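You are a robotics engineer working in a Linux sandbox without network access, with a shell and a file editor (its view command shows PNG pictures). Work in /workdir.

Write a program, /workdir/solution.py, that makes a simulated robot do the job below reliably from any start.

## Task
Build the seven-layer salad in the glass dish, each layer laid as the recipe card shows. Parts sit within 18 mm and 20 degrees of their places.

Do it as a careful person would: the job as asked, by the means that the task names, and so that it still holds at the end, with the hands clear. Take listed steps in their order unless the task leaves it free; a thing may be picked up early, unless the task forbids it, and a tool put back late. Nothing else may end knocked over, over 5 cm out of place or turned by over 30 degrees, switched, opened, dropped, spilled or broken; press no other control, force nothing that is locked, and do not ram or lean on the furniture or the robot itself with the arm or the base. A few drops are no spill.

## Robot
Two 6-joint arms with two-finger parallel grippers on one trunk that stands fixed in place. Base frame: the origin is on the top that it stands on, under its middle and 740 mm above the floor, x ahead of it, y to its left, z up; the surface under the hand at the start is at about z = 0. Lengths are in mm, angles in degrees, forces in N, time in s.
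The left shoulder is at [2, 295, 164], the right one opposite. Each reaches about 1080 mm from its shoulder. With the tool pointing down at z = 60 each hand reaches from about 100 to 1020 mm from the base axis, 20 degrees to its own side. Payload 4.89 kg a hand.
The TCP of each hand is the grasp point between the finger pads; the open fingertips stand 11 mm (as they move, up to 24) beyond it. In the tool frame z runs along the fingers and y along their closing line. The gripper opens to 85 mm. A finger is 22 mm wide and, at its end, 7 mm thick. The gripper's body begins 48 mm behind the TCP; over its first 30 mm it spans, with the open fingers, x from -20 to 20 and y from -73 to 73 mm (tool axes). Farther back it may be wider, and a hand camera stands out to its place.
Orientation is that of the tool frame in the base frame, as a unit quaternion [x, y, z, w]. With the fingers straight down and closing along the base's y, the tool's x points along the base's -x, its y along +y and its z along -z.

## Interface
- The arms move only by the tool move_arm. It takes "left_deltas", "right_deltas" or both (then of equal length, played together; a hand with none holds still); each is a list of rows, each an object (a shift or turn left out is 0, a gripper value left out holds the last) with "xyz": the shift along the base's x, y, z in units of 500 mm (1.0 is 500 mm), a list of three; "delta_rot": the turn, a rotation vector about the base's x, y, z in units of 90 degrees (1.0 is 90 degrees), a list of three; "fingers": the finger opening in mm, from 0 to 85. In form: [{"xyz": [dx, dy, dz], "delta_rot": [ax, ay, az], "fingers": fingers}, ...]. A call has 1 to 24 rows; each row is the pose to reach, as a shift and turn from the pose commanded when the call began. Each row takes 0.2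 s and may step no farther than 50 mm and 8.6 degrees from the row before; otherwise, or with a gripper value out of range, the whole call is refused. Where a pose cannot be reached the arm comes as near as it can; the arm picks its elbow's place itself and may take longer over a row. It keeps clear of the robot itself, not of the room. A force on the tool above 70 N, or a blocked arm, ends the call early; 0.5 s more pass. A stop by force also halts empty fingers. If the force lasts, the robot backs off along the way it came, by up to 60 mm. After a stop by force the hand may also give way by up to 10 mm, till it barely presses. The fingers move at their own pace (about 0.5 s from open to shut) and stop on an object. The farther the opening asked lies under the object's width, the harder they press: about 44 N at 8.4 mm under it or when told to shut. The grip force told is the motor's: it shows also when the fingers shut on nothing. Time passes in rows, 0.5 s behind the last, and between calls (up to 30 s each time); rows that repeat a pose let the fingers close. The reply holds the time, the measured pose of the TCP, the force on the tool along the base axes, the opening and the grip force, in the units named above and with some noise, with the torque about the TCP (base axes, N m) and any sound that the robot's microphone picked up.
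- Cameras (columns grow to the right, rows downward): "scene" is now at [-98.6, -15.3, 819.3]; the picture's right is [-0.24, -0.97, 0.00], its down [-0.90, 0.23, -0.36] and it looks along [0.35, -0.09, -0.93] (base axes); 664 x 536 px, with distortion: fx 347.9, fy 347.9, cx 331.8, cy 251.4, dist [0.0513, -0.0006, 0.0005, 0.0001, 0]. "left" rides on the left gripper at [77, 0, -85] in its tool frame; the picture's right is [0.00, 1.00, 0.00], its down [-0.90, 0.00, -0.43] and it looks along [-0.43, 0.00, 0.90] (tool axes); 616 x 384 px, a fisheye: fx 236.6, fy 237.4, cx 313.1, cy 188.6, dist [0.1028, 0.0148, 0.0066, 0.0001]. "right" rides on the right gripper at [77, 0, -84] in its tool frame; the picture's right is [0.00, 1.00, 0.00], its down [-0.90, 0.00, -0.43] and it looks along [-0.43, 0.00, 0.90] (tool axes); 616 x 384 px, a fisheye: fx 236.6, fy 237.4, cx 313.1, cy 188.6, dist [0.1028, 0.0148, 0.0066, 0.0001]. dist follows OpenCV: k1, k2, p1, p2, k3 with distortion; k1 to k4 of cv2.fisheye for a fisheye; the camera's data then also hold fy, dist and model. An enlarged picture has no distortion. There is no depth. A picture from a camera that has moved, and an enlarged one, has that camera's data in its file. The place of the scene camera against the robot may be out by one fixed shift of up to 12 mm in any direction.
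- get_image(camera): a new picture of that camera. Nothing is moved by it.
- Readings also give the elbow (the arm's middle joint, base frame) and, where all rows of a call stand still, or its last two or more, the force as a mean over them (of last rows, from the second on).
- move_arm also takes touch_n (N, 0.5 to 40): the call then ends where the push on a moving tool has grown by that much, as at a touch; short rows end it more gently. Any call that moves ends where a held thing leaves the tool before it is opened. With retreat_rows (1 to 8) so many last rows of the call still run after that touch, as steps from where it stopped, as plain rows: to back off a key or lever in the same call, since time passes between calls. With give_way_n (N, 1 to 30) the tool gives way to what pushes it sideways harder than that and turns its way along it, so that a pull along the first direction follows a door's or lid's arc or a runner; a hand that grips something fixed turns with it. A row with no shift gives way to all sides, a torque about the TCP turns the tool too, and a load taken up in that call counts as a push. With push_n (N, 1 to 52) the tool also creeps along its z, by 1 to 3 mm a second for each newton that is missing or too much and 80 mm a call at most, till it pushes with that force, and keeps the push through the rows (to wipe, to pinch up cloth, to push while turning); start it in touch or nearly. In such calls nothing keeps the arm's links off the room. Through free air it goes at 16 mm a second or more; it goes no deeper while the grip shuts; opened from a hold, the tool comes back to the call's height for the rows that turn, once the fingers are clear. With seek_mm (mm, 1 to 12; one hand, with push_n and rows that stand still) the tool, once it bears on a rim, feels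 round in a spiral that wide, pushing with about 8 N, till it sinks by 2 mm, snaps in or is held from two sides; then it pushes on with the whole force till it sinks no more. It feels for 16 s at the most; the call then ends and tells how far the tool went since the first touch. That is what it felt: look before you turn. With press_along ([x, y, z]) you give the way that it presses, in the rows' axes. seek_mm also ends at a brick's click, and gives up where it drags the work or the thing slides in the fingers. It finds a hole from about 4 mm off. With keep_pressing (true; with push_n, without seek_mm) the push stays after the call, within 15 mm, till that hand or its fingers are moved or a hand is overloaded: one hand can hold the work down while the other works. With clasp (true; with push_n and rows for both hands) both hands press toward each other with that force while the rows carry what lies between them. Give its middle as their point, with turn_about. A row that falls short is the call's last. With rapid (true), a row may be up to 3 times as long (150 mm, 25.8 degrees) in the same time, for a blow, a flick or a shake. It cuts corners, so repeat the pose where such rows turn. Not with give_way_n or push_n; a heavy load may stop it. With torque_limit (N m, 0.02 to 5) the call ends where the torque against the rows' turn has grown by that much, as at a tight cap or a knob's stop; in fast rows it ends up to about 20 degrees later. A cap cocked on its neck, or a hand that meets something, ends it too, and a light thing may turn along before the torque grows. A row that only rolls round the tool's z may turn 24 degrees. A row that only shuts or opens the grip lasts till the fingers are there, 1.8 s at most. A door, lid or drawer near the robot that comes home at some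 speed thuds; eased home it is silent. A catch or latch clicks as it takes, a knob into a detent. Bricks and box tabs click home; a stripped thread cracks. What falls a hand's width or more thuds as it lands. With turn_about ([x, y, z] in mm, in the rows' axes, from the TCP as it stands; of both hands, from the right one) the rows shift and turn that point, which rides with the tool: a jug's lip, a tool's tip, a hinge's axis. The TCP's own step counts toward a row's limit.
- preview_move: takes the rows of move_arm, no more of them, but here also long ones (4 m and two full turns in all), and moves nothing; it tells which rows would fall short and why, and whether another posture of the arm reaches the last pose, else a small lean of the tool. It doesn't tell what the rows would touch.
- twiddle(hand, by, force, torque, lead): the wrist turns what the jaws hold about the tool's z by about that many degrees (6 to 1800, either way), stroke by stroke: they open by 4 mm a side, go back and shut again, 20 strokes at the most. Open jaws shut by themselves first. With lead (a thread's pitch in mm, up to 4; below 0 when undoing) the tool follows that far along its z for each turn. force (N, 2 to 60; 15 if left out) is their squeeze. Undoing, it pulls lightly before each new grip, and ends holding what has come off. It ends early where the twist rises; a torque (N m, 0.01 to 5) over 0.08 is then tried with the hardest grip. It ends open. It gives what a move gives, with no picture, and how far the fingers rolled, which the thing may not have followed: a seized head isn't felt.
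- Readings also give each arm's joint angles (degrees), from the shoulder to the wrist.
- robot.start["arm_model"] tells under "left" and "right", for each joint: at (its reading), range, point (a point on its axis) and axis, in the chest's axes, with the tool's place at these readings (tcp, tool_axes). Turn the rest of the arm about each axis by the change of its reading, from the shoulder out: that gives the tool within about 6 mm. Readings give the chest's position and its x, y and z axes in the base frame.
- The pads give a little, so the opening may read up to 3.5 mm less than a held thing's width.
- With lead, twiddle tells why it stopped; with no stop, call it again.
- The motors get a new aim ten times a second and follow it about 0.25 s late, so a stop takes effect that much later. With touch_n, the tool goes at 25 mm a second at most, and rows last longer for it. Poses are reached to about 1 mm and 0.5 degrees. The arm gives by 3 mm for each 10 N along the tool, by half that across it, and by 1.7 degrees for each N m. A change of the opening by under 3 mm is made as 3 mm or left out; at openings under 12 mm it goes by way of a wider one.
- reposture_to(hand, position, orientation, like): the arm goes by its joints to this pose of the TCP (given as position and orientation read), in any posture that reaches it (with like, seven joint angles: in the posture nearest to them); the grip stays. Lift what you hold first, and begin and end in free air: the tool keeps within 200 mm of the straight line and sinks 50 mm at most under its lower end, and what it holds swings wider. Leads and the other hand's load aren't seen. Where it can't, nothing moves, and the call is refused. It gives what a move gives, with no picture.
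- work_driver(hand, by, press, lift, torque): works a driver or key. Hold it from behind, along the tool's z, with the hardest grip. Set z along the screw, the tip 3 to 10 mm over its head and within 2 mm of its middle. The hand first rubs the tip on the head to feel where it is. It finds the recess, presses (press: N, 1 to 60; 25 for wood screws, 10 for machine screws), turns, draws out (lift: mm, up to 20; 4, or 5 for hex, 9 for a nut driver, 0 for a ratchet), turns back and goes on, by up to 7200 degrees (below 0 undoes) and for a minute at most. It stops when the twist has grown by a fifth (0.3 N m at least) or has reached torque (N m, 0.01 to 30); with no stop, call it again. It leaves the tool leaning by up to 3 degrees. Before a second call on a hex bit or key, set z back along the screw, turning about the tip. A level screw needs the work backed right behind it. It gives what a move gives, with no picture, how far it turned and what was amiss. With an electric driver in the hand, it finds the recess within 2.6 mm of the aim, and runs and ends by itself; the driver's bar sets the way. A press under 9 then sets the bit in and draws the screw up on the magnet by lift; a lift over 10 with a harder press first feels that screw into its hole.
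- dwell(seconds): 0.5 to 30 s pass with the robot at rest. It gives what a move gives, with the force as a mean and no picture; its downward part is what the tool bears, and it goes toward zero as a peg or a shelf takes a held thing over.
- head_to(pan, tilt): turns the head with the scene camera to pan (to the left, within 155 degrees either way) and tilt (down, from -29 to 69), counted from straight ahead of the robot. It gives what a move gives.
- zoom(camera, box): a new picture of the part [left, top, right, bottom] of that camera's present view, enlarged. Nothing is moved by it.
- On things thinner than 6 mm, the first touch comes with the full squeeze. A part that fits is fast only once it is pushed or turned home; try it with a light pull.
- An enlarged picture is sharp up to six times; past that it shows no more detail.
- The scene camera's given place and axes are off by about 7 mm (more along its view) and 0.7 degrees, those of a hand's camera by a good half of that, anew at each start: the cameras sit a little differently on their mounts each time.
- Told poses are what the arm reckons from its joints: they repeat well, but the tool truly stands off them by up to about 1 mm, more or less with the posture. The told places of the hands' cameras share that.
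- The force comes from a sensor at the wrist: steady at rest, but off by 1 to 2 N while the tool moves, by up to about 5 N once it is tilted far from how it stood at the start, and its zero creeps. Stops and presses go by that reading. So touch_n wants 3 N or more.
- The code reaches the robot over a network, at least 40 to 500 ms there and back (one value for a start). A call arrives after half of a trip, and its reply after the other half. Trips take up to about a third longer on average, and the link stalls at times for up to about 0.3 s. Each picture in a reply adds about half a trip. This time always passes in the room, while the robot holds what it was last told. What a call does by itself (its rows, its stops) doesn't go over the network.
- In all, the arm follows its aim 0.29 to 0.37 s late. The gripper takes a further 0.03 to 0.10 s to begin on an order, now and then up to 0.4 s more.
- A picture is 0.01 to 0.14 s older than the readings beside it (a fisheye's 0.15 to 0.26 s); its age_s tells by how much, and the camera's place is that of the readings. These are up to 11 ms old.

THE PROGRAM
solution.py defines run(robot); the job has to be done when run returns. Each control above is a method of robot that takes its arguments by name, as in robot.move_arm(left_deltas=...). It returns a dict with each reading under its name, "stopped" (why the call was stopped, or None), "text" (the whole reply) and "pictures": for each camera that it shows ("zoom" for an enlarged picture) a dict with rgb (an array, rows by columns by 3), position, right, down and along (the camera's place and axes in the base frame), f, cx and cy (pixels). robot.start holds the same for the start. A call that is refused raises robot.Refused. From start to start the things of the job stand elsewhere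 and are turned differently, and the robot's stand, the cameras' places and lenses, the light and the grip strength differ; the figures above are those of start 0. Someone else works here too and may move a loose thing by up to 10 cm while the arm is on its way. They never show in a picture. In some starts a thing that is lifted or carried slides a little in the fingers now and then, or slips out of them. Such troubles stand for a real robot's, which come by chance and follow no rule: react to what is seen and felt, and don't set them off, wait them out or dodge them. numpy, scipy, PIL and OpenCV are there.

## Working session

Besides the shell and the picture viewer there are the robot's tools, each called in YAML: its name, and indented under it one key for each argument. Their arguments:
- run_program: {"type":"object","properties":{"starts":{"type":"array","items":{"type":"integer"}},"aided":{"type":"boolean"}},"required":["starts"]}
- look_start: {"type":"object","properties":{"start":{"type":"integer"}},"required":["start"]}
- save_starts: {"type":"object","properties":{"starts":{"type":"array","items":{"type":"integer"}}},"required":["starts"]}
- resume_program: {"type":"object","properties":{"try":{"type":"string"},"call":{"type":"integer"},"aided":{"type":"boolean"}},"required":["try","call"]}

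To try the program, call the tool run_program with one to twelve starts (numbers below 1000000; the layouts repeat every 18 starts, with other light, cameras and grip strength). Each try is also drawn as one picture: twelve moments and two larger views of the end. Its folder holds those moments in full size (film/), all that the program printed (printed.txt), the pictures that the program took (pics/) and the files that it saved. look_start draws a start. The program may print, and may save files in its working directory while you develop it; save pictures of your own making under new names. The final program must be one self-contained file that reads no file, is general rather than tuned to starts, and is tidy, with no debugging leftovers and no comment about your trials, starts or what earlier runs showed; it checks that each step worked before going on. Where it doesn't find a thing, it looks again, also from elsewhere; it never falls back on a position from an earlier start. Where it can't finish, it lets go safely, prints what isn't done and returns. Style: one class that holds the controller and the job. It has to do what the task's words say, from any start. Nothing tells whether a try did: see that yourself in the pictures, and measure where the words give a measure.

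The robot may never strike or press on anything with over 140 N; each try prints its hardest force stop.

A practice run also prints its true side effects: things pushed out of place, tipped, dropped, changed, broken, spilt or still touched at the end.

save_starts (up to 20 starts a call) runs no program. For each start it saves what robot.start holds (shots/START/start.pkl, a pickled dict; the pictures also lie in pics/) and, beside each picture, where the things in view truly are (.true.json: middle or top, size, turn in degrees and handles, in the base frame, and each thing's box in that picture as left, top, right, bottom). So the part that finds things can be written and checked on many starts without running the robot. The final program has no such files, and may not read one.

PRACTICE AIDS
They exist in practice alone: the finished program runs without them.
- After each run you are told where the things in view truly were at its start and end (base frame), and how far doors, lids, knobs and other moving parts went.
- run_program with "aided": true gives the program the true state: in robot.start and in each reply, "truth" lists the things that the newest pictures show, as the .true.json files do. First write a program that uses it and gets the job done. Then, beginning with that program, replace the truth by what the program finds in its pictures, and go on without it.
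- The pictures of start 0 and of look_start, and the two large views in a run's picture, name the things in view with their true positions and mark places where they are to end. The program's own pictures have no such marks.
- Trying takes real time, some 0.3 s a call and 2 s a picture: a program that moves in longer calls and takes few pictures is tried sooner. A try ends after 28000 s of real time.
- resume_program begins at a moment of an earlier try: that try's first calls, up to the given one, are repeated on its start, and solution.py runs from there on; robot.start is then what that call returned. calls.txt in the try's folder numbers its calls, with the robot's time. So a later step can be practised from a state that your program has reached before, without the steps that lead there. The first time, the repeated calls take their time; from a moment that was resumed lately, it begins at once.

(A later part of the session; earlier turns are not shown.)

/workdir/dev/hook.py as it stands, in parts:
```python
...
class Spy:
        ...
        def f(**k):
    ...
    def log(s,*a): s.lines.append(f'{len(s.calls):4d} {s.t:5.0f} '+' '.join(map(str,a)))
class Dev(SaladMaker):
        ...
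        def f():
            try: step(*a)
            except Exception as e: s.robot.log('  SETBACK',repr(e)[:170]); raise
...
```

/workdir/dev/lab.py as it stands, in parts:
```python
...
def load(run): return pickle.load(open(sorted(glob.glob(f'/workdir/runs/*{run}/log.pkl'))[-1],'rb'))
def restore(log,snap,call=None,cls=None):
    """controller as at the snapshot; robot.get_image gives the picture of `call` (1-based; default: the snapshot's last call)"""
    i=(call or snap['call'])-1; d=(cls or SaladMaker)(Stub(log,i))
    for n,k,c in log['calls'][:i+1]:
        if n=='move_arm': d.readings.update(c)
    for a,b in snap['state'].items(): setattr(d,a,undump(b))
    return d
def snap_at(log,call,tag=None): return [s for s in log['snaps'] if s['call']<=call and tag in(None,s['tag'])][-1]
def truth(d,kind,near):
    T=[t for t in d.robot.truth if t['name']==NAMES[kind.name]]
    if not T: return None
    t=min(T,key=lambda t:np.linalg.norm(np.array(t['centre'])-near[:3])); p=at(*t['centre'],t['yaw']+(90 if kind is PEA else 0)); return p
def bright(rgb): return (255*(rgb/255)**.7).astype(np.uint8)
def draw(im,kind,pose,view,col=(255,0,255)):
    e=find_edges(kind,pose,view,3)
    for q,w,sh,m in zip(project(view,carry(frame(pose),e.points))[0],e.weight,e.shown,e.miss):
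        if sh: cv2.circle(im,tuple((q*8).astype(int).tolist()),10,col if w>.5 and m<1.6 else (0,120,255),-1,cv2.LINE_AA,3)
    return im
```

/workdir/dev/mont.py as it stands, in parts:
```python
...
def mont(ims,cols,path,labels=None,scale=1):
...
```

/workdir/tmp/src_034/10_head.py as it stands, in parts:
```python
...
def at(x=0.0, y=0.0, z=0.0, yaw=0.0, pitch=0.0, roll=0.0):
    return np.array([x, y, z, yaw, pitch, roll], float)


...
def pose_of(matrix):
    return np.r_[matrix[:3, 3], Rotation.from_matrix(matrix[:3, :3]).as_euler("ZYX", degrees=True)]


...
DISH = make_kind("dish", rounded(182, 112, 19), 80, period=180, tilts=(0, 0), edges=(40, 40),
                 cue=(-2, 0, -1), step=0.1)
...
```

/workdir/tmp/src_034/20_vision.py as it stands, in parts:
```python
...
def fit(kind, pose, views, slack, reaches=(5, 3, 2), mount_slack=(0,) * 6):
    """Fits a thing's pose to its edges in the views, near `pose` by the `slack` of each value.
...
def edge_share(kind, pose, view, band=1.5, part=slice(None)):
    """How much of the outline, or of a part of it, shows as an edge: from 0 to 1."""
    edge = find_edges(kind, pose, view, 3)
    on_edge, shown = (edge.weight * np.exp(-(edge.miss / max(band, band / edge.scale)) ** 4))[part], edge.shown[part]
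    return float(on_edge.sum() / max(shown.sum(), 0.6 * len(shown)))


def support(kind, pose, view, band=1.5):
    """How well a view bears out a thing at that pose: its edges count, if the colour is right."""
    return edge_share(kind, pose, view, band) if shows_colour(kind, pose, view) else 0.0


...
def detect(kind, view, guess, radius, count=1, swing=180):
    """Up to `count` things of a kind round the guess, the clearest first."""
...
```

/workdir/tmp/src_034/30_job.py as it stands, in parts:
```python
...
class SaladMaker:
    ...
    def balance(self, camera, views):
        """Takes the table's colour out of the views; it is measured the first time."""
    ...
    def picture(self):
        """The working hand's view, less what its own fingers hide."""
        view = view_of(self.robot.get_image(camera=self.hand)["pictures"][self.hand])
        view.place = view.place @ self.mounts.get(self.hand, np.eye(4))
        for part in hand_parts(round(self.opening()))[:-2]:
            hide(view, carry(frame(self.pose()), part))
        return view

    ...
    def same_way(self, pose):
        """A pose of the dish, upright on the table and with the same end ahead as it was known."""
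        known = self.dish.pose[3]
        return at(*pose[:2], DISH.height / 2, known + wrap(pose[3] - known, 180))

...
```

```bash
cd /workdir/dev; echo "## 1126"; grep -v preview ../runs/035_start1126/trace.txt | sed -n 1,75p | cut -c1-230; echo "## 1117"; grep -v preview ../runs/035_start1117/trace.txt | tail -32 | cut -c1-220
```

```text
## 1126
  11    14 survey card84 boar90 boar89 lett96 caul100 caul100 onio98 onio93 cele96 cele92 pea 100 pea 99 pea 98 ched82 baco87 baco80
  24    38 calib left [-4.3  4.  -6.9  0.9  1.2  0. ] shift [-3.5  7. ] white [ 11.4 -28.1   0. ] at [294.1  20.9  40.  -92.8   0.    0. ] ERR [ 1.1 -0.1  0. ] yaw -0.8 tilt 0/0
  24    38 == lettuce left [429.6 326.5  19.   -5.3  -0.6   2.7]
  30    45   inspect True  at [427.9 327.5  22.   -4.8   0.   -0. ] ERR [-0.1 -0.5  0. ] yaw 0.2 tilt 0/0
  31    45   plan4 [427.9 327.5  43.3  -4.8   0.    0. ] hold [  0.    0.  -21.3   0.    0.    0. ] open 77 0.0s
  36    52   fingers 77.2-> 77.2 0.2 [0.5, 0.3, 0.9] z 43.3
  37    54   fingers 50.7-> 56.1 12.4 [0.5, 0.4, 0.9] z 43.8
  40    57   held [  0.5  -2.9 -21.3   0.    0.    0. ] sup 0.76 w 56.1 f 12.3  ERR [-0.1 -2.9 -0.2] yaw 0.2 tilt 0/1 m 0.71
  44    61   held [  0.5  -2.9 -21.3   0.    0.    0. ] sup 0.72 w 56.1 f 12.0  ERR [-2.9 -0.8  0.4] yaw 0.2 tilt 0/0 m 0.85
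  44    61   dish True sup 0.58 at [294.1  20.9  40.  -92.8   0.    0. ] ERR [ 1.1 -0.1  0. ] yaw -0.8 tilt 0/0
  48    67   held [  0.5  -2.9 -21.3   0.    0.    0. ] sup 0.77 w 56.1 f 12.4  ERR [-3.1  0.1  0.5] yaw -0.1 tilt 0/1 m 0.84
  50    71   fingers 62.2-> 62.9 0.8 [0.2, 0.4, 3.2] z 59.1
  55    75   dish True sup 0.68 at [294.1  20.9  40.  -92.8   0.    0. ] ERR [ 0.1 -0.1  0. ] yaw -0.8 tilt 0/0
  55    75   laid [ 0.8  3.9 -0.2]  ERR [ 1.  -1.1  0. ] yaw 0.0 tilt 0/0
  55    75 == cauliflower left [306.  183.1  15.  -85.2   1.   -0.1]
  61    80   inspect True  at [303.3 183.2  18.  -85.8   0.   -0. ] ERR [ 0.3 -0.8  0. ] yaw 0.2 tilt 0/0
  62    80   plan4 [303.3 183.2  35.8 -85.8   0.    0. ] hold [  0.    0.  -17.8   0.    0.    0. ] open 74 0.0s
  67    91   fingers 74.5-> 74.4 0.0 [0.1, 0.1, 0.9] z 35.6
  68    93   fingers 48.0-> 52.4 9.8 [-0.7, 0.3, 3.7] z 36.4
  71    96   held [  1.4  -3.3 -17.8  -0.5   0.    0. ] sup 0.45 w 52.4 f 9.8  ERR [-3.6 -2.3 -0.1] yaw -0.4 tilt 0/0 m 0.85
  75    98   held [  1.4  -3.3 -17.8  -0.5   0.    0. ] sup 0.33 w 52.4 f 9.7  ERR [-3.8 -2.3  0.7] yaw -0.8 tilt 0/0 m 0.82
  75    98   dish True sup 0.77 at [294.1  20.9  40.  -92.8   0.    0. ] ERR [ 0.1 -0.1  0. ] yaw -0.8 tilt 0/0
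  79   104   held [  1.4  -3.3 -17.8  -0.5   0.    0. ] sup 0.45 w 52.4 f 9.5  ERR [-3.8 -1.4  0.9] yaw -0.8 tilt 0/0 m 0.90
  83   108   held [  1.4  -3.3 -17.8  -0.5   0.    0. ] sup 0.31 w 52.4 f 9.9  ERR [-3.4 -2.4  0.9] yaw -0.2 tilt 0/0 m 0.81
  83   108   dish True sup 0.75 at [294.1  20.9  40.  -92.8   0.    0. ] ERR [ 0.1 -0.1  0. ] yaw -0.8 tilt 0/0
  87   114   held [  1.4  -3.3 -17.8  -0.5   0.    0. ] sup 0.42 w 52.4 f 9.7  ERR [-3.9 -2.2 -0. ] yaw -0.8 tilt 0/0 m 0.89
  91   118   held [  1.4  -3.3 -17.8  -0.5   0.    0. ] sup 0.30 w 52.4 f 9.9  ERR [-3.4 -2.3  0.5] yaw -0.6 tilt 0/0 m 0.79
  91   118   dish True sup 0.76 at [294.1  20.9  40.  -92.8   0.    0. ] ERR [ 0.1 -0.1  0. ] yaw -0.8 tilt 0/0
  95   124   held [  1.4  -3.3 -17.8  -0.5   0.    0. ] sup 0.43 w 52.4 f 10.0  ERR [-3.  -2.   0.1] yaw -0.2 tilt 0/0 m 0.90
  96   126   SETBACK RuntimeError('the cauliflower does not go down into the dish')
  97   126   PUT DOWN [268.5 193.2  38.8   0.5   0.    0. ]
 102   136   fingers 59.5-> 59.5 0.0 [-0.5, 0.4, 1.0] z 39.3
 104   139 == cauliflower left [384.4 177.5  23.1 -69.8   0.8   2.3]
 110   145   inspect True  at [385.4 177.2  18.  -70.3   0.   -0. ] ERR [-0.6 -0.8  0. ] yaw -0.3 tilt 0/0
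 111   145   plan4 [385.4 177.2  35.8 -70.3   0.    0. ] hold [  0.    0.  -17.8  -0.    0.    0. ] open 74 0.0s
 116   154   fingers 74.5-> 74.7 0.0 [0.2, 0.1, 0.7] z 35.9
 117   155   fingers 48.0-> 52.4 9.0 [-0.3, 0.0, 2.7] z 36.2
 120   158   held [  0.    0.  -17.8  -0.    0.    0. ] sup 0.16 w 52.4 f 8.6  ERR [ 0.2 -0.6  0.3] yaw -0.3 tilt 0/0 m 0.41
 124   160   held [  0.    0.  -17.8  -0.    0.    0. ] sup 0.07 w 52.4 f 8.7  ERR [ 0.3 -0.5  0.6] yaw -0.4 tilt 0/0 m 0.69
 124   160   dish True sup 0.71 at [294.1  20.9  40.  -92.8   0.    0. ] ERR [ 0.1 -0.1  0. ] yaw -0.8 tilt 0/0
 128   166   held [  0.3  -3.2 -17.8   0.1   0.    0. ] sup 0.51 w 52.4 f 8.9  ERR [-3.3 -1.3  0.4] yaw 0.2 tilt 0/0 m 0.83
 132   170   held [  0.3  -3.2 -17.8   0.1   0.    0. ] sup 0.24 w 52.4 f 9.1  ERR [-3.3 -0.9  0.1] yaw 0.2 tilt 0/0 m 0.79
 132   170   dish True sup 0.74 at [294.1  20.9  40.  -92.8   0.    0. ] ERR [ 0.1 -0.1  0. ] yaw -0.8 tilt 0/0
 133   172     SLIDE cauliflower slice [ -0.8   0.1 -17.9] -> [  2.2   0.9 -19.6] tilt 4 w 52.4 tcp [299.2  56.2 150.6]
 136   176   held [  2.7  -3.5 -17.8  -4.3   0.    0. ] sup 0.42 w 52.4 f 8.9  ERR [-4.  -0.2  1.4] yaw -1.2 tilt 0/4 m 0.83
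 140   180   held [  2.7  -3.5 -17.8  -4.3   0.    0. ] sup 0.32 w 52.4 f 8.5  ERR [-3.5 -1.3  1.3] yaw -1.7 tilt 0/4 m 0.74
 140   180   dish True sup 0.71 at [294.1  20.9  40.  -92.8   0.    0. ] ERR [ 0.1 -0.1  0. ] yaw -0.8 tilt 0/0
 144   186   held [  2.7  -3.5 -17.8  -4.3   0.    0. ] sup 0.42 w 52.4 f 8.7  ERR [-3.7 -0.2  2.1] yaw -1.1 tilt 0/4 m 0.88
 145   188   SETBACK RuntimeError('the cauliflower does not go down into the dish')
 146   188   PUT DOWN [387.1 193.3  38.8   4.3   0.    0. ]
 151   198   fingers 59.5-> 60.1 0.0 [0.0, 0.1, 0.2] z 38.4
 169   224 calib right [ 0.8  6.1  0.1 -0.2 -0.6 -0.1] shift [-3.5  7. ] white [  7.2 -26.9   0. ] at [294.7  21.1  40.  -92.    0.    0. ] ERR [0.7 0.1 0. ] yaw -0.0 tilt 0/0
 169   224 == cauliflower right [269.8 189.8  18.    0.1   0.    0. ]
 175   230   inspect True  at [267.8 192.8  18.    0.4   0.   -0. ] ERR [-0.2 -0.2  0. ] yaw 0.4 tilt 0/0
 176   230   plan4 [ 267.8  192.8   35.8 -179.6    0.     0. ] hold [  0.    0.  -17.8 180.    0.    0. ] open 74 0.0s
 181   239   fingers 74.5-> 75.3 0.0 [0.2, -0.2, 0.4] z 36.4
 182   241   fingers 48.0-> 52.4 9.9 [1.4, -0.2, 2.9] z 36.9
 185   244   held [  0.    0.  -17.8 180.    0.    0. ] sup 0.15 w 52.4 f 9.3  ERR [-0.1 -0.3  0.8] yaw 0.3 tilt 0/1 m 0.66
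 189   248   held [  0.    0.  -17.8 180.    0.    0. ] sup 0.28 w 52.4 f 9.5  ERR [-0.3 -0.9  1.5] yaw 0.1 tilt 0/1 m 0.86
 189   248   dish True sup 0.94 at [294.7  21.1  40.  -92.    0.    0. ] ERR [0.7 0.1 0. ] yaw -0.0 tilt 0/0
 193   253   held [ -2.7   1.1 -17.8 181.    0.    0. ] sup 0.31 w 52.4 f 9.8  ERR [-1.5 -0.5  2.4] yaw 4.1 tilt 0/3 m 0.70
 195   257   fingers 59.5-> 59.5 0.1 [0.1, -0.5, 0.4] z 58.7
 200   261   dish True sup 0.89 at [294.7  21.1  40.  -92.    0.    0. ] ERR [0.7 0.1 0. ] yaw -0.0 tilt 0/0
 200   261   laid [-35.6   1.1  -3.4]  ERR [0.  0.7 0. ] yaw 0.6 tilt 0/0
 200   261 == cauliflower right [390.1 190.1  18.   -0.    0.    0. ]
 206   269   inspect True  at [391.2 194.1  18.    1.8   0.   -0. ] ERR [0.2 0.1 0. ] yaw 0.8 tilt 0/0
 207   269   plan4 [391.2 194.1  35.8   1.8   0.    0. ] hold [ -0.    0.  -17.8  -0.    0.    0. ] open 74 0.0s
 212   278   fingers 74.5-> 74.7 0.1 [-0.4, -0.3, 0.7] z 36.0
 213   280   fingers 48.0-> 52.4 9.6 [-0.3, -1.1, 2.8] z 36.5
 216   283   held [ -0.    0.  -17.8  -0.    0.    0. ] sup 0.12 w 52.4 f 9.9  ERR [ 2.1 -0.3  1.2] yaw 0.7 tilt 0/0 m 0.69
 220   287   held [ -0.    0.  -17.8  -0.    0.    0. ] sup 0.13 w 52.4 f 9.1  ERR [-0.1 -1.5  0.4] yaw 0.1 tilt 0/0 m 0.64
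 220   287   dish True sup 0.95 at [294.7  21.1  40.  -92.    0.    0. ] ERR [0.7 0.1 0. ] yaw -0.0 tilt 0/0
 224   292   held [ -0.    0.  -17.8  -0.    0.    0. ] sup 0.15 w 52.4 f 9.9  ERR [-0.7 -1.9  1.1] yaw 0.7 tilt 0/0 m 0.77
 226   296   fingers 59.5-> 59.5 0.0 [-0.4, -0.9, 0.4] z 58.5
 231   300   dish True sup 0.77 at [294.7  21.1  40.  -92.    0.    0. ] ERR [0.7 0.1 0. ] yaw -0.0 tilt 0/0
## 1117
 377   522   held [ -0.   0. -18.  -0.   0.   0.] sup 0.36 w 51.3 f 1.7  ERR [-0.6  0.   0.1] yaw 0.1 tilt 0/0 m 0.81
 381   526   held [ -0.   0. -18.  -0.   0.   0.] sup 0.21 w 51.3 f 1.8  ERR [-0.4  0.3 -0.2] yaw 0.3 tilt 0/0 m 0.76
 381   526   dish True sup 0.79 at [229.7 124.2  40.  -29.2   0.    0. ] ERR [-0.3 -0.8  0. ] yaw -0.2 tilt 0/0
 385   531   held [ -0.   0. -18.  -0.   0.   0.] sup 0.30 w 51.3 f 1.3  ERR [-1.1  0.7 -0.4] yaw -0.1 tilt 0/0 m 0.76
 387   535   fingers 61.0-> 60.9 0.1 [0.2, 0.3, 0.7] z 92.7
 392   540   dish True sup 0.81 at [229.7 124.2  40.  -29.2   0.    0. ] ERR [-0.3 -0.8  0. ] yaw -0.2 tilt 0/0
 392   540   laid [ 0.3 -0.6  0.2]  ERR [-0.3  0.5  0. ] yaw 0.0 tilt 0/0
 395   550 == bacon right [ 317.8 -302.9   12.5   -6.9    3.5   27.7]
 401   555   inspect True  at [ 316.6 -303.3   12.4   -7.3    3.6   25.4] ERR [-1.4 -0.3  0.4] yaw 0.7 tilt 26/27
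 402   555   plan4 [ 316.7 -313.4   33.5   -7.3    3.6   25.4] hold [  0.    0.  -23.4   0.    0.   -0. ] open 32 0.1s
 407   564   fingers 21.5-> 21.2 0.2 [0.8, -1.3, 1.4] z 33.4
 408   566   fingers 16.7-> 20.0 9.4 [0.5, -1.6, 1.7] z 33.4
 411   569   held [  0.    0.  -23.4   0.    0.   -0. ] sup 0.79 w 20.0 f 9.3  ERR [-1.5 -1.   0.2] yaw -0.0 tilt 26/28 m 0.93
 415   573   held [  0.    0.  -23.4   0.    0.   -0. ] sup 0.76 w 20.0 f 9.7  ERR [ 0.  -0.5 -0.3] yaw -0.2 tilt 0/2 m 0.88
 415   573   dish True sup 0.93 at [229.7 124.2  40.  -29.2   0.    0. ] ERR [-0.3 -0.8  0. ] yaw -0.2 tilt 0/0
 419   578   held [  0.    0.  -23.4   0.    0.   -0. ] sup 0.79 w 20.0 f 10.1  ERR [-0.8 -0.5  0.1] yaw -0.2 tilt 0/2 m 0.94
 421   582   fingers 25.5-> 25.5 0.2 [0.9, -0.6, 0.5] z 105.5
 426   587   dish True sup 0.92 at [229.7 124.2  40.  -29.2   0.    0. ] ERR [-0.3 -0.8  0. ] yaw -0.2 tilt 0/0
 426   587   laid [ -0.3 -18.9   0.1]  ERR [-0.8 -1.2  0. ] yaw -0.1 tilt 0/0
 426   587 == bacon right [166.4 282.2  13.    6.7  -2.4  -0.1]
 432   592   inspect True  at [173.2 287.2  14.1   5.4  -9.1   0.1] ERR [11.2  0.2  1.1] yaw 0.4 tilt 9/8
 433   592   plan4 [169.8 286.8  35.7   5.4  -9.1   0.1] hold [  0.    0.  -21.9   0.   -0.   -0. ] open 40 0.1s
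 438   601   fingers 21.5-> 21.5 0.1 [1.3, -0.8, 0.4] z 35.0
 439   603   fingers 16.7-> 20.0 11.1 [0.9, -1.1, 0.3] z 35.1
 442   606   held [  0.    0.  -21.9   0.   -0.   -0. ] sup 0.46 w 20.0 f 11.0  ERR [10.6  0.4  0.5] yaw 0.3 tilt 9/8 m 0.45
 446   609   held [  0.    0.  -21.9   0.   -0.   -0. ] sup 0.37 w 20.0 f 11.4  ERR [ 9.2 -6.1 -1.3] yaw 0.0 tilt 0/1 m 0.38
 446   609   dish True sup 0.92 at [229.7 124.2  40.  -29.2   0.    0. ] ERR [-0.3 -0.8  0. ] yaw -0.2 tilt 0/0
 450   614   held [  0.    0.  -21.9   0.   -0.   -0. ] sup 0.47 w 20.0 f 11.4  ERR [ 9.9 -6.1 -1.5] yaw 0.1 tilt 0/1 m 0.52
 452   618   fingers 25.5-> 25.2 0.1 [0.5, -0.6, 0.4] z 104.6
 457   623   dish True sup 0.93 at [229.7 124.2  40.  -29.2   0.    0. ] ERR [-0.3 -0.8  0. ] yaw -0.2 tilt 0/0
 457   623   laid [ -0.1 -18.8   0.1]  ERR [-0.5 -1.2  0. ] yaw -0.1 tilt 0/0
 457   623   laid [-10.8  17.8   0. ]  ERR [ 0.  -1.1  0. ] yaw -0.2 tilt 0/0
```

```bash
cd /workdir; cat src/20_vision.py; cat dev/v4.py; cat dev/lab.py
```

```text
# -------------------------------------------------------------------- vision

SEEN = 0.35  # the share of its outline that must show for a thing to count as seen


def tones(rgb):
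    """Redness, blueness and brightness as logarithms, so that shade only adds to them."""
    red, green, blue = np.log(rgb.astype(np.float32) + 6).transpose(2, 0, 1)
    return np.dstack([red - green, blue - green, green])


def view_of(picture):
    """A picture as tones, with its camera's place and lens, and a mask of what it shows clearly."""
    place = np.eye(4)
    place[:3, :3] = Rotation.from_matrix(np.c_[picture["right"], picture["down"], picture["along"]]).as_matrix()
    place[:3, 3] = picture["position"]
    return Record(tones=tones(picture["rgb"]), clear=np.ones(picture["rgb"].shape[:2], np.float32), place=place,
                  focal=np.array([picture["f"], picture.get("fy", picture["f"])]),
                  centre=np.array([picture["cx"], picture["cy"]]), fisheye=picture.get("model") == "fisheye",
                  bends=picture.get("dist", np.zeros(4)))


def project(view, points, place=None):
    """The pixels of the points, and how many pixels a millimetre takes there."""
    place = view.place if place is None else place
    seen = (np.asarray(points, float) - place[:3, 3]) @ place[:3, :3]
    across, depth = np.linalg.norm(seen[..., :2], axis=-1) + 1e-9, np.maximum(seen[..., 2], 1.0)
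    if view.fisheye:
        ray, bends, depth = np.arctan2(across, seen[..., 2]), view.bends, np.hypot(across, depth)
    else:
        ray, bends = np.minimum(across / depth, 3), view.bends[:2]
    radius = ray * np.polyval(np.r_[bends[::-1], 1], ray ** 2)
    return seen[..., :2] * (radius / across)[..., None] * view.focal + view.centre, view.focal[0] / depth


def sample(image, pixels, outside=None):
    pixels = np.float32(pixels)
    border = cv2.BORDER_REPLICATE if outside is None else cv2.BORDER_CONSTANT
    return cv2.remap(image, pixels[..., 0], pixels[..., 1], cv2.INTER_LINEAR, None, border, outside or 0)


def in_sight(view, pixels):
    return sample(view.clear, pixels[None], 0)[0] > 0.99


def copied(view):
    """The same view with a mask of its own."""
    return Record(**{**vars(view), "clear": view.clear.copy()})


def hide(view, points):
    """Marks what lies behind the hull of the points as out of sight."""
    hull = cv2.convexHull(np.int32(project(view, points)[0].clip(-9000, 9000)))
    cv2.fillConvexPoly(view.clear, hull, 0)


def merge(views, scale=1.2):
    """Joins views from one point, the later over the earlier, into one that looks straight down."""
    place = np.array([[0, -1, 0, 0], [-1, 0, 0, 0], [0, 0, -1, 0], [0, 0, 0, 1]], float)
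    place[:3, 3] = views[0].place[:3, 3]
    ahead, aside = np.arange(1150, -200, -1 / scale), np.arange(750, -750, -1 / scale)
    ground = np.dstack([*np.meshgrid(ahead, aside, indexing="ij"), np.zeros((len(ahead), len(aside)))])
    merged = np.zeros(ground.shape, np.float32)
    for view in views:
        pixels = project(view, ground)[0]
        share = sample(cv2.blur(view.clear, (41, 41), borderType=cv2.BORDER_CONSTANT) * 2 - 1, pixels, 0).clip(0, 1)
        merged += share[..., None] * (sample(view.tones, pixels) - merged)
    return Record(tones=merged, clear=np.ones(ground.shape[:2], np.float32), place=place,
                  focal=np.full(2, scale * place[2, 3]), fisheye=False, bends=np.zeros(4),
                  centre=scale * np.array([aside[0] - place[1, 3], ahead[0] - place[0, 3]]))


def silhouette(kind, pose, view):
    """The points of a thing's edge that the camera sees, in the thing's own frame."""
    eye = carry(np.linalg.inv(frame(pose)), view.place[:3, 3])
    facing = ((eye[:2] - kind.outline) * kind.normals).sum(axis=1) > 0
    return np.c_[kind.outline, np.where(facing, kind.edges[1], kind.edges[0])]


def find_edges(kind, pose, view, reach):
    """Looks up to `reach` mm to both sides of the expected outline for the real edge."""
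    points, matrix = silhouette(kind, pose, view), frame(pose)
    pixels, scales = project(view, carry(matrix, points))
    sideways = np.c_[kind.normals[:, ::-1] * [-1, 1], np.zeros(len(points))]
    along = project(view, carry(matrix, points + sideways))[0] - pixels
    along /= np.linalg.norm(along, axis=1, keepdims=True) + 1e-9
    out = along[:, ::-1] * [-1, 1]
    scale = np.median(scales)
    blur = max(1.3, 0.55 * scale)
    offsets = np.arange(-int(2 * reach * scale + 6 * blur), int(2 * reach * scale + 6 * blur) + 1) / 2
    cue = view.tones @ kind.cue
    spread = min(3.0, kind.length / 50) * scale
    lines = pixels[:, None] + offsets[:, None] * out[:, None]
    profile = np.mean([sample(cue, lines + shift * spread * along[:, None]) for shift in np.linspace(-1, 1, 5)], 0)
    taps = np.arange(-int(6 * blur), int(6 * blur) + 1) / 2
    kernel = -taps * np.exp(-0.5 * (taps / blur) ** 2)
    steps = cv2.filter2D(profile, -1, kernel[None] / kernel.clip(0).sum()) / kind.step
    merit = np.sqrt(steps.clip(0)) * np.exp(-0.5 * (offsets / (reach * scale)) ** 2)
    peaks = (steps >= np.roll(steps, 1, 1)) & (steps >= np.roll(steps, -1, 1)) & (np.abs(offsets) <= reach * scale)
    best = (merit * peaks).argmax(axis=1)
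    rows = np.arange(len(points))
    shown = in_sight(view, pixels)
    weight = steps[rows, best].clip(0, 1) * peaks[rows, best] * shown
    return Record(points=points, out=out, found=lines[rows, best], weight=weight, shown=shown,
                  miss=np.abs(offsets[best]) / scale, scale=scale)


def fit(kind, pose, views, slack, reaches=(5, 3, 2), mount_slack=(0,) * 6):
    """Fits a thing's pose to its edges in the views, near `pose` by the `slack` of each value.

    With a mount_slack it also finds how the camera sits off its told place, and corrects the views.
    """
    slack = np.r_[slack, mount_slack].astype(float)
    free, start = slack > 0, np.r_[pose, np.zeros(6)]
    state, told = start.copy(), [view.place for view in views]

    def misfit(values, edges):
        state[free] = values
        matrix, mount = frame(state[:6]), frame(state[6:])
        misses = [(values - start[free]) / slack[free]]
        for view, place, edge in zip(views, told, edges):
            pixels = project(view, carry(matrix, edge.points), place @ mount)[0]
            miss = ((pixels - edge.found) * edge.out).sum(axis=1) / edge.scale
            misses.append(edge.weight * miss / (1 + (miss / (0.2 * reach + 0.4)) ** 2) ** 0.35)
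        return np.concatenate(misses)

    for reach in reaches:
        edges = [find_edges(kind, state[:6], view, reach) for view in views]
        state[free] = least_squares(misfit, state[free], args=(edges,), max_nfev=15).x
        for view, place in zip(views, told):
            view.place = place @ frame(state[6:])
    return state[:6].copy()


def coloured(kind, shades):
    """Where the tones are those of the kind."""
    hue, yellow = shades[..., 0] + 0.17 * shades[..., 1], -shades[..., 1]
    return (kind.hue[0] < hue) & (hue < kind.hue[1]) & (kind.yellow[0] < yellow) & (yellow < kind.yellow[1])


def shows_colour(kind, pose, view):
    """Whether a thing's face has its colour there; the brightest part may be washed out and is left out."""
    pixels = project(view, carry(frame(pose), kind.face))[0]
    shades = sample(view.tones, pixels[None])[0][in_sight(view, pixels)]
    if len(shades) < 20:
        return False
    return coloured(kind, np.median(shades[shades[:, 2] <= np.percentile(shades[:, 2], 65)], axis=0))


def edge_share(kind, pose, view, band=1.5, part=slice(None)):
    """How much of the outline, or of a part of it, shows as an edge: from 0 to 1."""
    edge = find_edges(kind, pose, view, 3)
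    on_edge, shown = (edge.weight * np.exp(-(edge.miss / max(band, band / edge.scale)) ** 4))[part], edge.shown[part]
    return float(on_edge.sum() / max(shown.sum(), 0.6 * len(shown)))


def support(kind, pose, view, band=1.5):
    """How well a view bears out a thing at that pose: its edges count, if the colour is right."""
    return edge_share(kind, pose, view, band) if shows_colour(kind, pose, view) else 0.0


def groove(pose, view):
    """How much darker a celery stick is in its middle than at both edges, as it is with its hollow side up."""
    face = np.dstack(np.meshgrid(np.arange(-48, 49, 8), np.arange(-10, 10.1, 0.5), [0]))
    shades = sample(view.tones, project(view, carry(frame(pose), face))[0])[..., 2]
    across = np.convolve(np.median(shades - shades.mean(axis=0), axis=1), np.ones(5) / 5, "valid")
    return min(across[:9].max(), across[-9:].max()) - across[9:-9].min()


def search(kind, view, pose, radius, cell, swing, count):
    """Slides and turns the outline round `pose` on a grid; gives the likeliest poses."""
    size = np.hypot(kind.length, kind.width) / 2
    half = min(swing, kind.period / 2)
    turns = np.linspace(-half, half, 2 * int(np.ceil(half / np.degrees(2 * cell / size))) + 1)
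    inner, margin = int(radius / cell), int(size / cell) + 4
    axis = np.arange(-inner - margin, inner + margin + 1) * cell
    grid = np.dstack(np.meshgrid(axis + pose[0], axis + pose[1], indexing="ij"))
    smooth = cv2.GaussianBlur(view.tones, (0, 0), max(0.7, 0.45 * cell * project(view, pose[:3])[1]))

    @cache
    def plan_at(level):
        pixels = project(view, np.dstack([grid, np.full(grid.shape[:2], level)]))[0]
        return sample(smooth, pixels), sample(view.clear, pixels, 0)

    @cache
    def edge_map(level, heading):
        shades, clear = plan_at(level)
        slope_x, slope_y = np.gradient(shades @ kind.cue * 2 / kind.step)
        cos, sin = np.float32([np.cos(heading * np.pi / 12), np.sin(heading * np.pi / 12)])
        falling = -(slope_x * cos + slope_y * sin) - np.abs(slope_y * cos - slope_x * sin)
        falling = np.sqrt(falling.clip(0, 1.5)) * clear
        return 0.3 * falling + 0.7 * cv2.dilate(falling, np.ones((3, 3)))

    def under(image, point):
        row, column = np.rint((point[:2] - pose[:2]) / cell).astype(int) + margin
        return image[row:row + 2 * inner + 1, column:column + 2 * inner + 1]

    shades, clear = plan_at(pose[2] + kind.edges[0])
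    colour = coloured(kind, cv2.GaussianBlur(shades, (0, 0), 2 / cell)) * clear
    best, best_turn = np.zeros((2, 2 * inner + 1, 2 * inner + 1), np.float32)
    for turn in turns:
        turned = pose + at(yaw=turn)
        normals = kind.normals @ frame(turned)[:2, :2].T
        headings = np.rint(np.arctan2(normals[:, 1], normals[:, 0]) * 12 / np.pi).astype(int) % 24
        score = sum(under(edge_map(round(point[2] / 3) * 3, heading), point) for point, heading
                    in zip(carry(frame(turned), silhouette(kind, turned, view)), headings)) / len(headings)
        face = carry(frame(turned), kind.face[::9])
        score *= np.minimum(1, sum(under(colour, point) for point in face) / (0.6 * len(face)))
        best_turn[score > best] = turn
        best = np.maximum(best, score)
    poses = []
    while len(poses) < count and best.max() > 0.2:
        row, column = np.unravel_index(best.argmax(), best.shape)
        poses.append(pose + at((row - inner) * cell, (column - inner) * cell, yaw=best_turn[row, column]))
        taken = (carry(frame(poses[-1]), kind.face)[:, :2] - pose[:2]) / cell + inner
        cv2.fillConvexPoly(best, cv2.convexHull(np.int32(np.rint(taken[:, ::-1]))), 0)
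    return poses


def detect(kind, view, guess, radius, count=1, swing=180):
    """Up to `count` things of a kind round the guess, the clearest first."""
    cell = np.clip(radius / 50, 1.5, 2.5) * (2 if kind.width > 200 else 1)
    poses = [fit(kind, pose, [view], kind.slack, (3 * cell, 2.5 * cell, 4, 2.5))
             for pose in search(kind, view, guess, radius, cell, swing, count + 3)]
    view, found = copied(view), []
    while poses and len(found) < count:
        scores = [support(kind, pose, view) for pose in poses]
        if max(scores) < SEEN:
            break
        found.append(Record(kind=kind, pose=poses.pop(np.argmax(scores)), score=max(scores)))
        hide(view, shell(kind, found[-1].pose, 3))
    return found
# montage of the pictures nearest before the calls; RUN:CALL ..., optional crop
from lab import *
ims=[];tags=[];L={}
crop=eval(os.environ.get('CROP','None')); cols=int(os.environ.get('COLS',3))
for a in sys.argv[1:]:
    run,call=a.split(':'); call=int(call); log=L.setdefault(run,None) or load(run); L[run]=log
    while log['calls'][call-1][0]!='get_image': call-=1
    rgb=cv2.imdecode(list(log['calls'][call-1][2]['pictures'].values())[0]['rgb'],1); im=bright(rgb)
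    if crop: im=cv2.resize(im[crop[1]:crop[3],crop[0]:crop[2]],None,fx=crop[4],fy=crop[4],interpolation=cv2.INTER_CUBIC)
    ims.append(im.copy()); tags.append(f'{run[-4:]}:{call}')
mont(ims,cols,'/workdir/tmp/a.png',tags)
import sys,glob,pickle,time,os; sys.path.insert(0,'/workdir/dev'); from mont import *
exec(''.join(open(f).read() for f in sorted(glob.glob('/workdir/'+os.environ.get('SRC','src')+'/*.py')))+open('/workdir/dev/hook.py').read())
KINDS={k.name:k for k in (LETTUCE,CAULIFLOWER,ONION,CELERY,PEA,CHEDDAR,BACON,DISH,BOARD,CARD)}
def undump(o):
    if isinstance(o,list): return [undump(x) for x in o]
    if isinstance(o,dict) and '_kind' in o: return KINDS[o['_kind']]
    if isinstance(o,dict) and '_rec' in o: return Record(**{'upturned':False,**{a:undump(b) for a,b in o['_rec'].items()}})
    return o.copy() if isinstance(o,(np.ndarray,dict)) else o
class Stub:
    Refused=ValueError
    def __init__(s,log,i): s.log=log; s.i=i; s.start=log['start']; s.truth=log['calls'][i][2].get('truth') or []
    def get_image(s,**k):
        c=dict(s.log['calls'][s.i][2]); c['pictures']={a:{**p,'rgb':cv2.imdecode(p['rgb'],1)} for a,p in c['pictures'].items()}; s.rgb=list(c['pictures'].values())[0]['rgb']; return c
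    def preview_move(s,**k): return {'text':'every row is in reach'}
def load(run): return pickle.load(open(sorted(glob.glob(f'/workdir/runs/*{run}/log.pkl'))[-1],'rb'))
def restore(log,snap,call=None,cls=None):
    """controller as at the snapshot; robot.get_image gives the picture of `call` (1-based; default: the snapshot's last call)"""
    i=(call or snap['call'])-1; d=(cls or SaladMaker)(Stub(log,i))
    for n,k,c in log['calls'][:i+1]:
        if n=='move_arm': d.readings.update(c)
    for a,b in snap['state'].items(): setattr(d,a,undump(b))
    return d
def snap_at(log,call,tag=None): return [s for s in log['snaps'] if s['call']<=call and tag in(None,s['tag'])][-1]
def truth(d,kind,near):
    T=[t for t in d.robot.truth if t['name']==NAMES[kind.name]]
    if not T: return None
    t=min(T,key=lambda t:np.linalg.norm(np.array(t['centre'])-near[:3])); p=at(*t['centre'],t['yaw']+(90 if kind is PEA else 0)); return p
def bright(rgb): return (255*(rgb/255)**.7).astype(np.uint8)
def draw(im,kind,pose,view,col=(255,0,255)):
    e=find_edges(kind,pose,view,3)
    for q,w,sh,m in zip(project(view,carry(frame(pose),e.points))[0],e.weight,e.shown,e.miss):
        if sh: cv2.circle(im,tuple((q*8).astype(int).tolist()),10,col if w>.5 and m<1.6 else (0,120,255),-1,cv2.LINE_AA,3)
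    return im
```

```bash
cd /workdir/dev; cat > d_cal.py <<'EOF'
from lab import *
# replays a calibration from the four pictures before CALL
run,call=sys.argv[1],int(sys.argv[2]); log=load(run)
idx=[i for i,(n,k,c) in enumerate(log['calls'][:call]) if n=='get_image'][-4:]
hand=log['calls'][idx[0]][1]['camera']
snap=snap_at(log,idx[0]) if log['snaps'][0]['call']<=idx[0] else log['snaps'][0]
views=[];ims=[]
for i in idx:
    d=restore(log,snap,i+1); d.hand=hand; d.mounts={}; views.append(d.picture()); ims.append(bright(d.robot.rgb))
d.whites.pop(hand,None); d.balance(hand,views); print('white',d.whites[hand]*100)
T=truth(d,DISH,d.dish.pose); print('true',T,'known',d.dish.pose)
found=[[ (d.same_way(x.pose),round(x.score,2)) for x in detect(DISH,v,d.dish.pose,130,1,40)] for v in views]; print(found)
pose=np.median([f[0][0] for f in found if f] or [d.dish.pose],axis=0); told=views[0].place
pose=fit(DISH,pose,views,at(20,20,yaw=10),(8,5,3,2,1.5),at(4,4,4,.5,.5,.5))
print(pose,pose_of(np.linalg.inv(told)@views[0].place),[(round(support(DISH,pose,v),2),round(edge_share(DISH,pose,v),2)) for v in views])
mont([cv2.resize(draw(im.copy(),DISH,pose,v),None,fx=1.4,fy=1.4) for im,v in zip(ims,views)],2,'/workdir/tmp/a.png',[str(i) for i in idx])
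EOF
python3 d_cal.py 035_start1121 257; grep -n calib ../runs/035_start1121/trace.txt; grep preview ../runs/035_start1121/trace.txt | head -5
```

```text
white [0. 0. 0.]
true [292. -61.  40.  15.   0.   0.] known [291.7 -60.9  40.   15.4   0.    0. ]
[[], [], [], []]
[292.1 -60.3  40.   15.7   0.    0. ] [-0. -0.  0.  0. -0.  0.] [(0.01, 0.01), (0.01, 0.01), (0.01, 0.01), (0.01, 0.01)]
2:  24    40 calib left [-1.2 -2.1 -5.1 -0.  -0.2 -0.3] shift [ 13.6 -11.1] white [ 13.2 -30.3   0. ] at [291.7 -60.9  40.   15.4   0.    0. ] ERR [-0.3  0.1  0. ] yaw 0.4 tilt 0/0
 555   702     preview: left hand would fall short: row 3 (row 3: the arm would meet the robot's body; short by 30.0 mm and 0.0 degrees; another posture of the arm reaches th
 556   702     preview: left hand would fall short: row 5 (row 5: the arm would meet the robot's body; short by 30.0 mm and 0.0 degrees; another posture of the arm reaches th
 557   702     preview: left hand would fall short: row 7 (row 7: the arm would meet the robot's body; short by 30.0 mm and 0.0 degrees; another posture of the arm reaches th
 558   702     preview: left hand would fall short: row 6 (row 6: the arm would meet the robot's body; short by 30.0 mm and 0.0 degrees; another posture of the arm reaches th
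 559   702     preview: left hand would fall short: row 3 (row 3: the arm would meet the robot's body; short by 30.0 mm and 0.0 degrees; another posture of the arm reaches th
```

View /workdir/tmp/a.png

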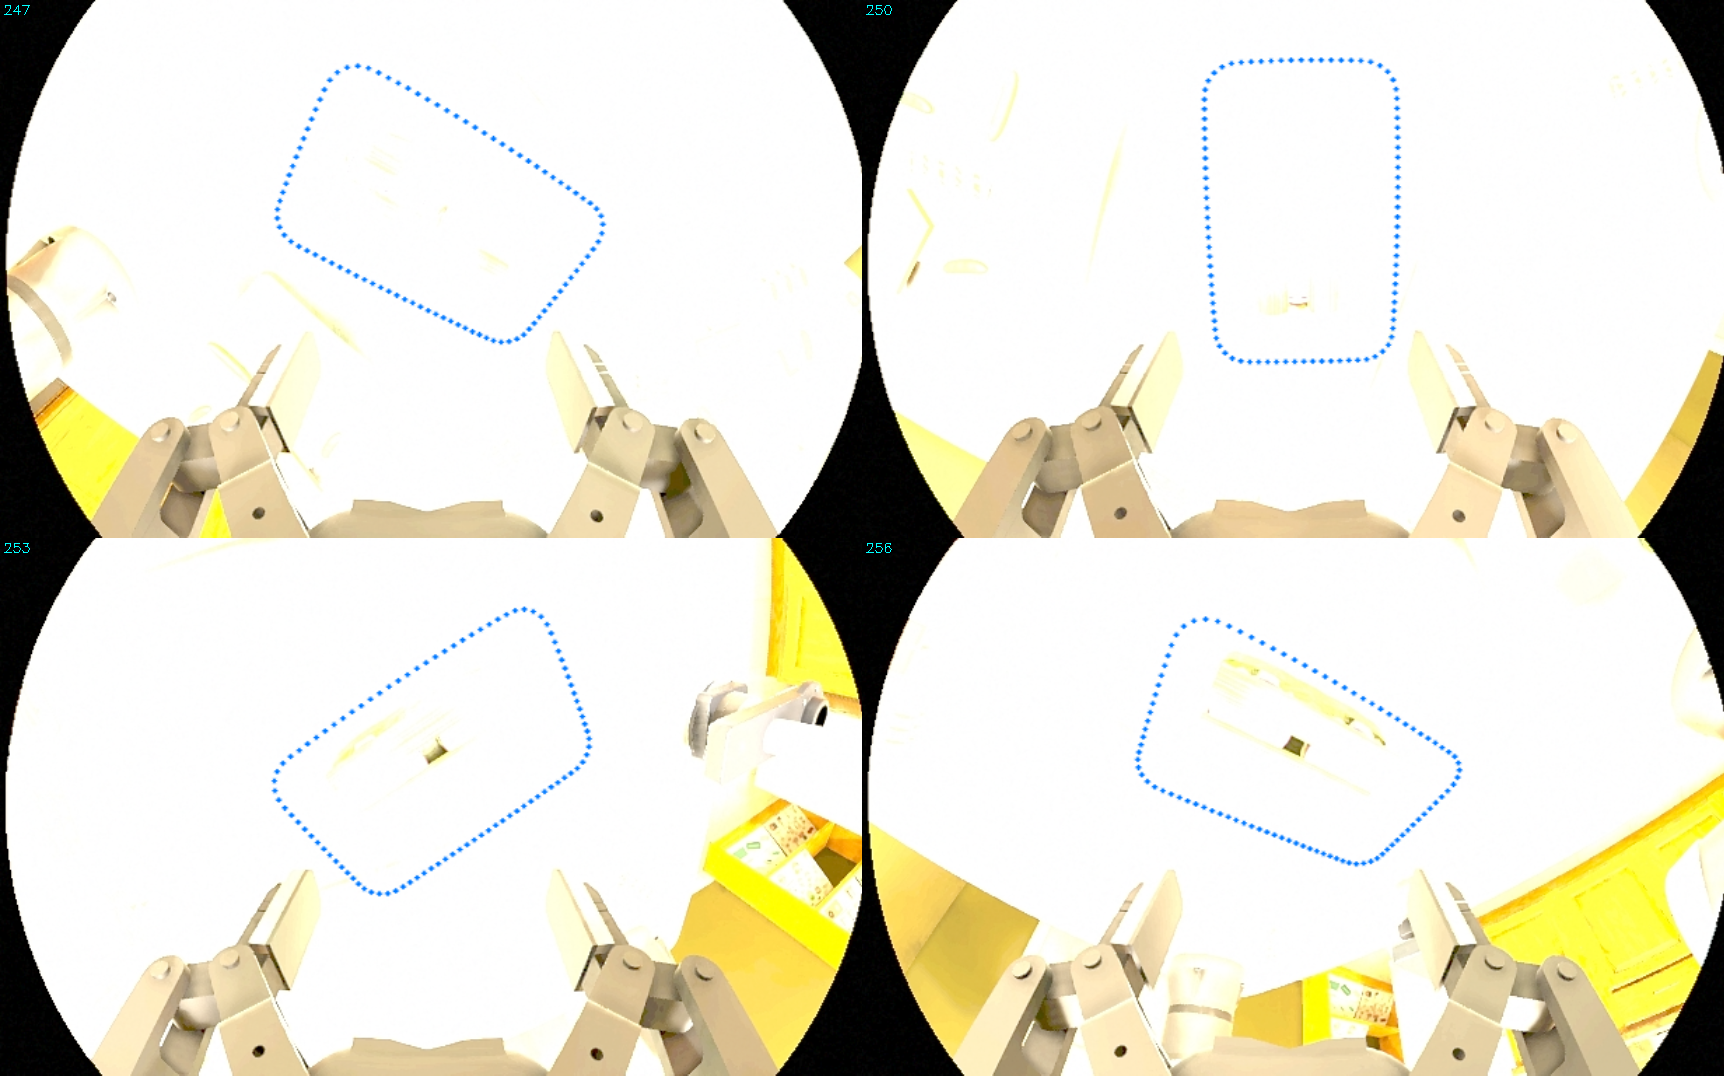

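```bash
cd /workdir/runs/035_start1121; ls pics | head -12; ls pics | grep right | head -30; cat pics/000_right.json 2>/dev/null | head -40; cd /workdir/dev; cat > e_expo.py <<'EOF'
from lab import *
for d in sorted(glob.glob('/workdir/runs/'+sys.argv[1])):
    out=[]
    for cam in('left','right','scene'):
        fs=sorted(glob.glob(f'{d}/pics/*_{cam}.png'))
        fs=fs[:2]+fs[2::max(1,len(fs)//4)][:4]
        m=[int(np.median(cv2.imread(f)[60:260,150:470,1])) for f in fs]
        out.append(f'{cam} {m}')
    print(d.split('/')[-1],' '.join(out))
EOF
python3 e_expo.py '03[345]*'
```

```text
000_left.json
000_left.png
000_right.json
000_right.png
000_scene.json
000_scene.png
007_scene.json
007_scene.png
008_zoom.json
008_zoom.png
009_zoom.json
009_zoom.png
000_right.json
000_right.png
282_right.json
282_right.png
285_right.json
285_right.png
288_right.json
288_right.png
292_right.json
292_right.png
409_right.json
409_right.png
412_right.json
412_right.png
415_right.json
415_right.png
418_right.json
418_right.png
433_right.json
433_right.png
436_right.json
436_right.png
439_right.json
439_right.png
442_right.json
442_right.png
493_right.json
493_right.png
496_right.json
496_right.png
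{"position": [469.3, -576.9, 422.0], "right": [0.0005, 1.0, -0.0004], "down": [0.9027, -0.0002, 0.4303], "along": [0.4303, -0.0006, -0.9027], "f": 236.6, "cx": 313.1, "cy": 188.6, "fy": 237.4, "dist": [0.1028, 0.0148, 0.0066, 0.0001], "model": "fisheye", "age_s": 0.227}033_start1084 left [125, 114, 131, 104, 115, 98] right [74, 133, 116, 112, 104, 109] scene [82, 102]
033_start1086 left [128, 143, 138, 105, 122, 107] right [67, 126, 144, 130, 125, 132] scene [101, 124]
033_start1088 left [110, 119, 137, 111, 96, 107] right [131, 122, 120, 109, 103, 102] scene [95, 113]
033_start1089 left [131, 131, 133, 105, 105, 122] right [89, 126, 116, 96, 114, 96] scene [97, 112]
033_start1090 left [137, 133, 139, 112, 136, 114] right [134, 132, 121, 129, 91, 133] scene [119, 139]
033_start1091 left [121, 117, 133, 107, 99, 118] right [95, 148, 140, 166, 141, 133] scene [94, 121]
033_start1092 left [103, 122, 121, 110, 112, 98] right [100, 124, 129, 129, 108, 128] scene [120, 131]
033_start1093 left [119, 121, 124, 97, 123, 116] right [88, 111, 109, 117, 102, 68] scene [97, 113]
033_start1094 left [119, 121, 120, 101, 103, 110] right [79, 113, 108, 99, 114, 101] scene [97, 108]
033_start1095 left [115, 116, 135, 109, 98, 91] right [44, 136, 150, 99, 135, 120] scene [116, 125]
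033_start1096 left [163, 162, 164, 138, 155, 150] right [96, 165, 139, 134, 131, 139] scene [96, 109]
033_start1098 left [125, 121, 135, 107, 106, 103] right [106, 118, 143, 121, 120, 105] scene [77, 110]
034_start1116 left [138, 122, 126, 83, 115, 114] right [75, 117, 120, 105, 117, 118] scene [74, 112]
034_start1117 left [100, 149, 117, 130, 95, 96] right [118, 129, 131, 122, 124, 119] scene [84, 107]
034_start1118 left [139, 120, 128, 114, 94, 109] right [136, 130, 127, 96, 127, 105] scene [81, 50]
034_start1119 left [138, 151, 178, 138, 140, 126] right [97, 142, 143, 154, 125, 140] scene [89, 124]
034_start1120 left [124, 125, 135, 109, 123, 101] right [84, 132, 114, 112, 104, 117] scene [90, 109]
034_start1121 left [118, 128, 126, 109, 114, 74] right [255, 255, 255, 255, 255, 255] scene [110, 116, 116, 116, 116, 116]
034_start1122 left [136, 122, 135, 145, 105, 113] right [90, 131, 112, 109, 96, 107] scene [81, 52]
034_start1123 left [123, 114, 122, 84, 114, 100] right [121, 125, 124, 115, 108, 114] scene [115, 127]
034_start1124 left [128, 129, 125, 112, 128, 100] right [96, 121, 117, 107, 101, 120] scene [84, 111]
034_start1125 left [102, 117, 133, 95, 114, 100] right [45, 134, 133, 118, 113, 141] scene [84, 111]
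034_start1126 left [101, 125, 127, 101, 107, 103] right [113, 118, 109, 105, 99, 128] scene [89, 103]
034_start1127 left [134, 118, 127, 113, 124, 113] right [91, 136, 134, 125, 116, 146] scene [136, 158]
035_start1117 left [100, 149, 116, 128, 104, 111] right [118, 129, 131, 109, 141, 101] scene [84, 107]
035_start1120 left [124, 126, 134, 119, 117, 91] right [84, 125, 118, 109, 111, 114] scene [90, 109]
035_start1121 left [118, 128, 126, 109, 114, 75] right [255, 255, 255, 255, 255, 255] scene [110, 116, 116, 116, 116, 116]
035_start1126 left [101, 125, 127, 104, 138, 102] right [113, 109, 104, 105, 105, 103] scene [89, 103]
```

View /workdir/runs/035_start1121/pics/000_right.png

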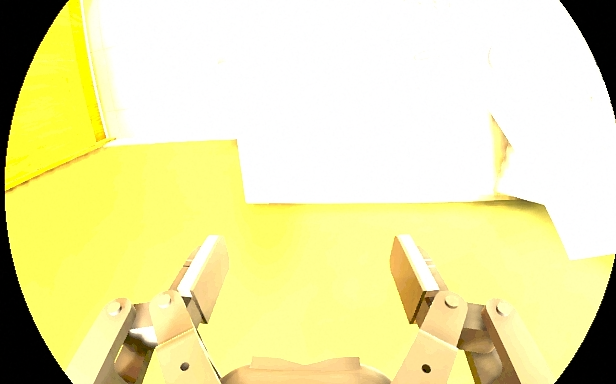

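```bash
cd /workdir/dev; python3 e_expo.py '0[012]*' | awk '{print}' | grep -E "\b(1[89][0-9]|2[0-9][0-9])\b[],]" | head -30; python3 - <<'EOF'
import glob,cv2,numpy as np
for d in sorted(glob.glob('/workdir/shots/*')):
    r=[]
    for cam in('left','right','scene'):
        f=glob.glob(f'{d}/pics/*_{cam}.png')
        im=cv2.imread(f[0]); r.append((int(np.median(im[...,1])),round(float((im[...,1]>250).mean()),2)))
    print(d.split('/')[-1],r)
EOF
```

```text
0 [(48, 0.0), (51, 0.0), (84, 0.0)]
1 [(82, 0.0), (97, 0.0), (74, 0.0)]
10 [(56, 0.0), (98, 0.0), (80, 0.0)]
1027 [(78, 0.02), (124, 0.0), (98, 0.0)]
11 [(121, 0.0), (47, 0.0), (91, 0.0)]
1128 [(109, 0.0), (91, 0.0), (84, 0.0)]
118 [(38, 0.0), (106, 0.0), (86, 0.0)]
12 [(69, 0.0), (41, 0.0), (82, 0.0)]
1229 [(103, 0.0), (45, 0.0), (83, 0.0)]
13 [(105, 0.0), (45, 0.0), (77, 0.0)]
1330 [(88, 0.0), (47, 0.0), (82, 0.0)]
14 [(66, 0.0), (39, 0.0), (80, 0.0)]
1431 [(59, 0.0), (43, 0.0), (77, 0.0)]
15 [(79, 0.0), (77, 0.0), (86, 0.0)]
1532 [(45, 0.0), (74, 0.0), (78, 0.0)]
16 [(79, 0.0), (44, 0.0), (79, 0.0)]
1633 [(91, 0.0), (85, 0.0), (76, 0.0)]
17 [(81, 0.0), (48, 0.0), (88, 0.0)]
1734 [(62, 0.0), (39, 0.0), (82, 0.0)]
1835 [(87, 0.0), (63, 0.0), (74, 0.0)]
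1936 [(38, 0.0), (41, 0.0), (93, 0.0)]
2 [(64, 0.0), (51, 0.0), (80, 0.0)]
2037 [(64, 0.0), (36, 0.0), (78, 0.0)]
219 [(70, 0.0), (52, 0.0), (78, 0.0)]
3 [(77, 0.0), (40, 0.0), (88, 0.0)]
320 [(93, 0.0), (94, 0.07), (101, 0.0)]
4 [(113, 0.0), (55, 0.0), (85, 0.0)]
421 [(111, 0.0), (73, 0.0), (84, 0.0)]
5 [(90, 0.0), (36, 0.0), (79, 0.0)]
522 [(115, 0.0), (74, 0.0), (75, 0.0)]
6 [(97, 0.0), (42, 0.0), (82, 0.0)]
623 [(93, 0.0), (42, 0.0), (85, 0.0)]
7 [(100, 0.0), (38, 0.0), (83, 0.0)]
724 [(76, 0.0), (45, 0.0), (80, 0.0)]
8 [(65, 0.0), (56, 0.0), (87, 0.0)]
825 [(52, 0.0), (100, 0.0), (92, 0.0)]
9 [(50, 0.0), (49, 0.0), (89, 0.0)]
926 [(99, 0.0), (45, 0.0), (95, 0.0)]
```

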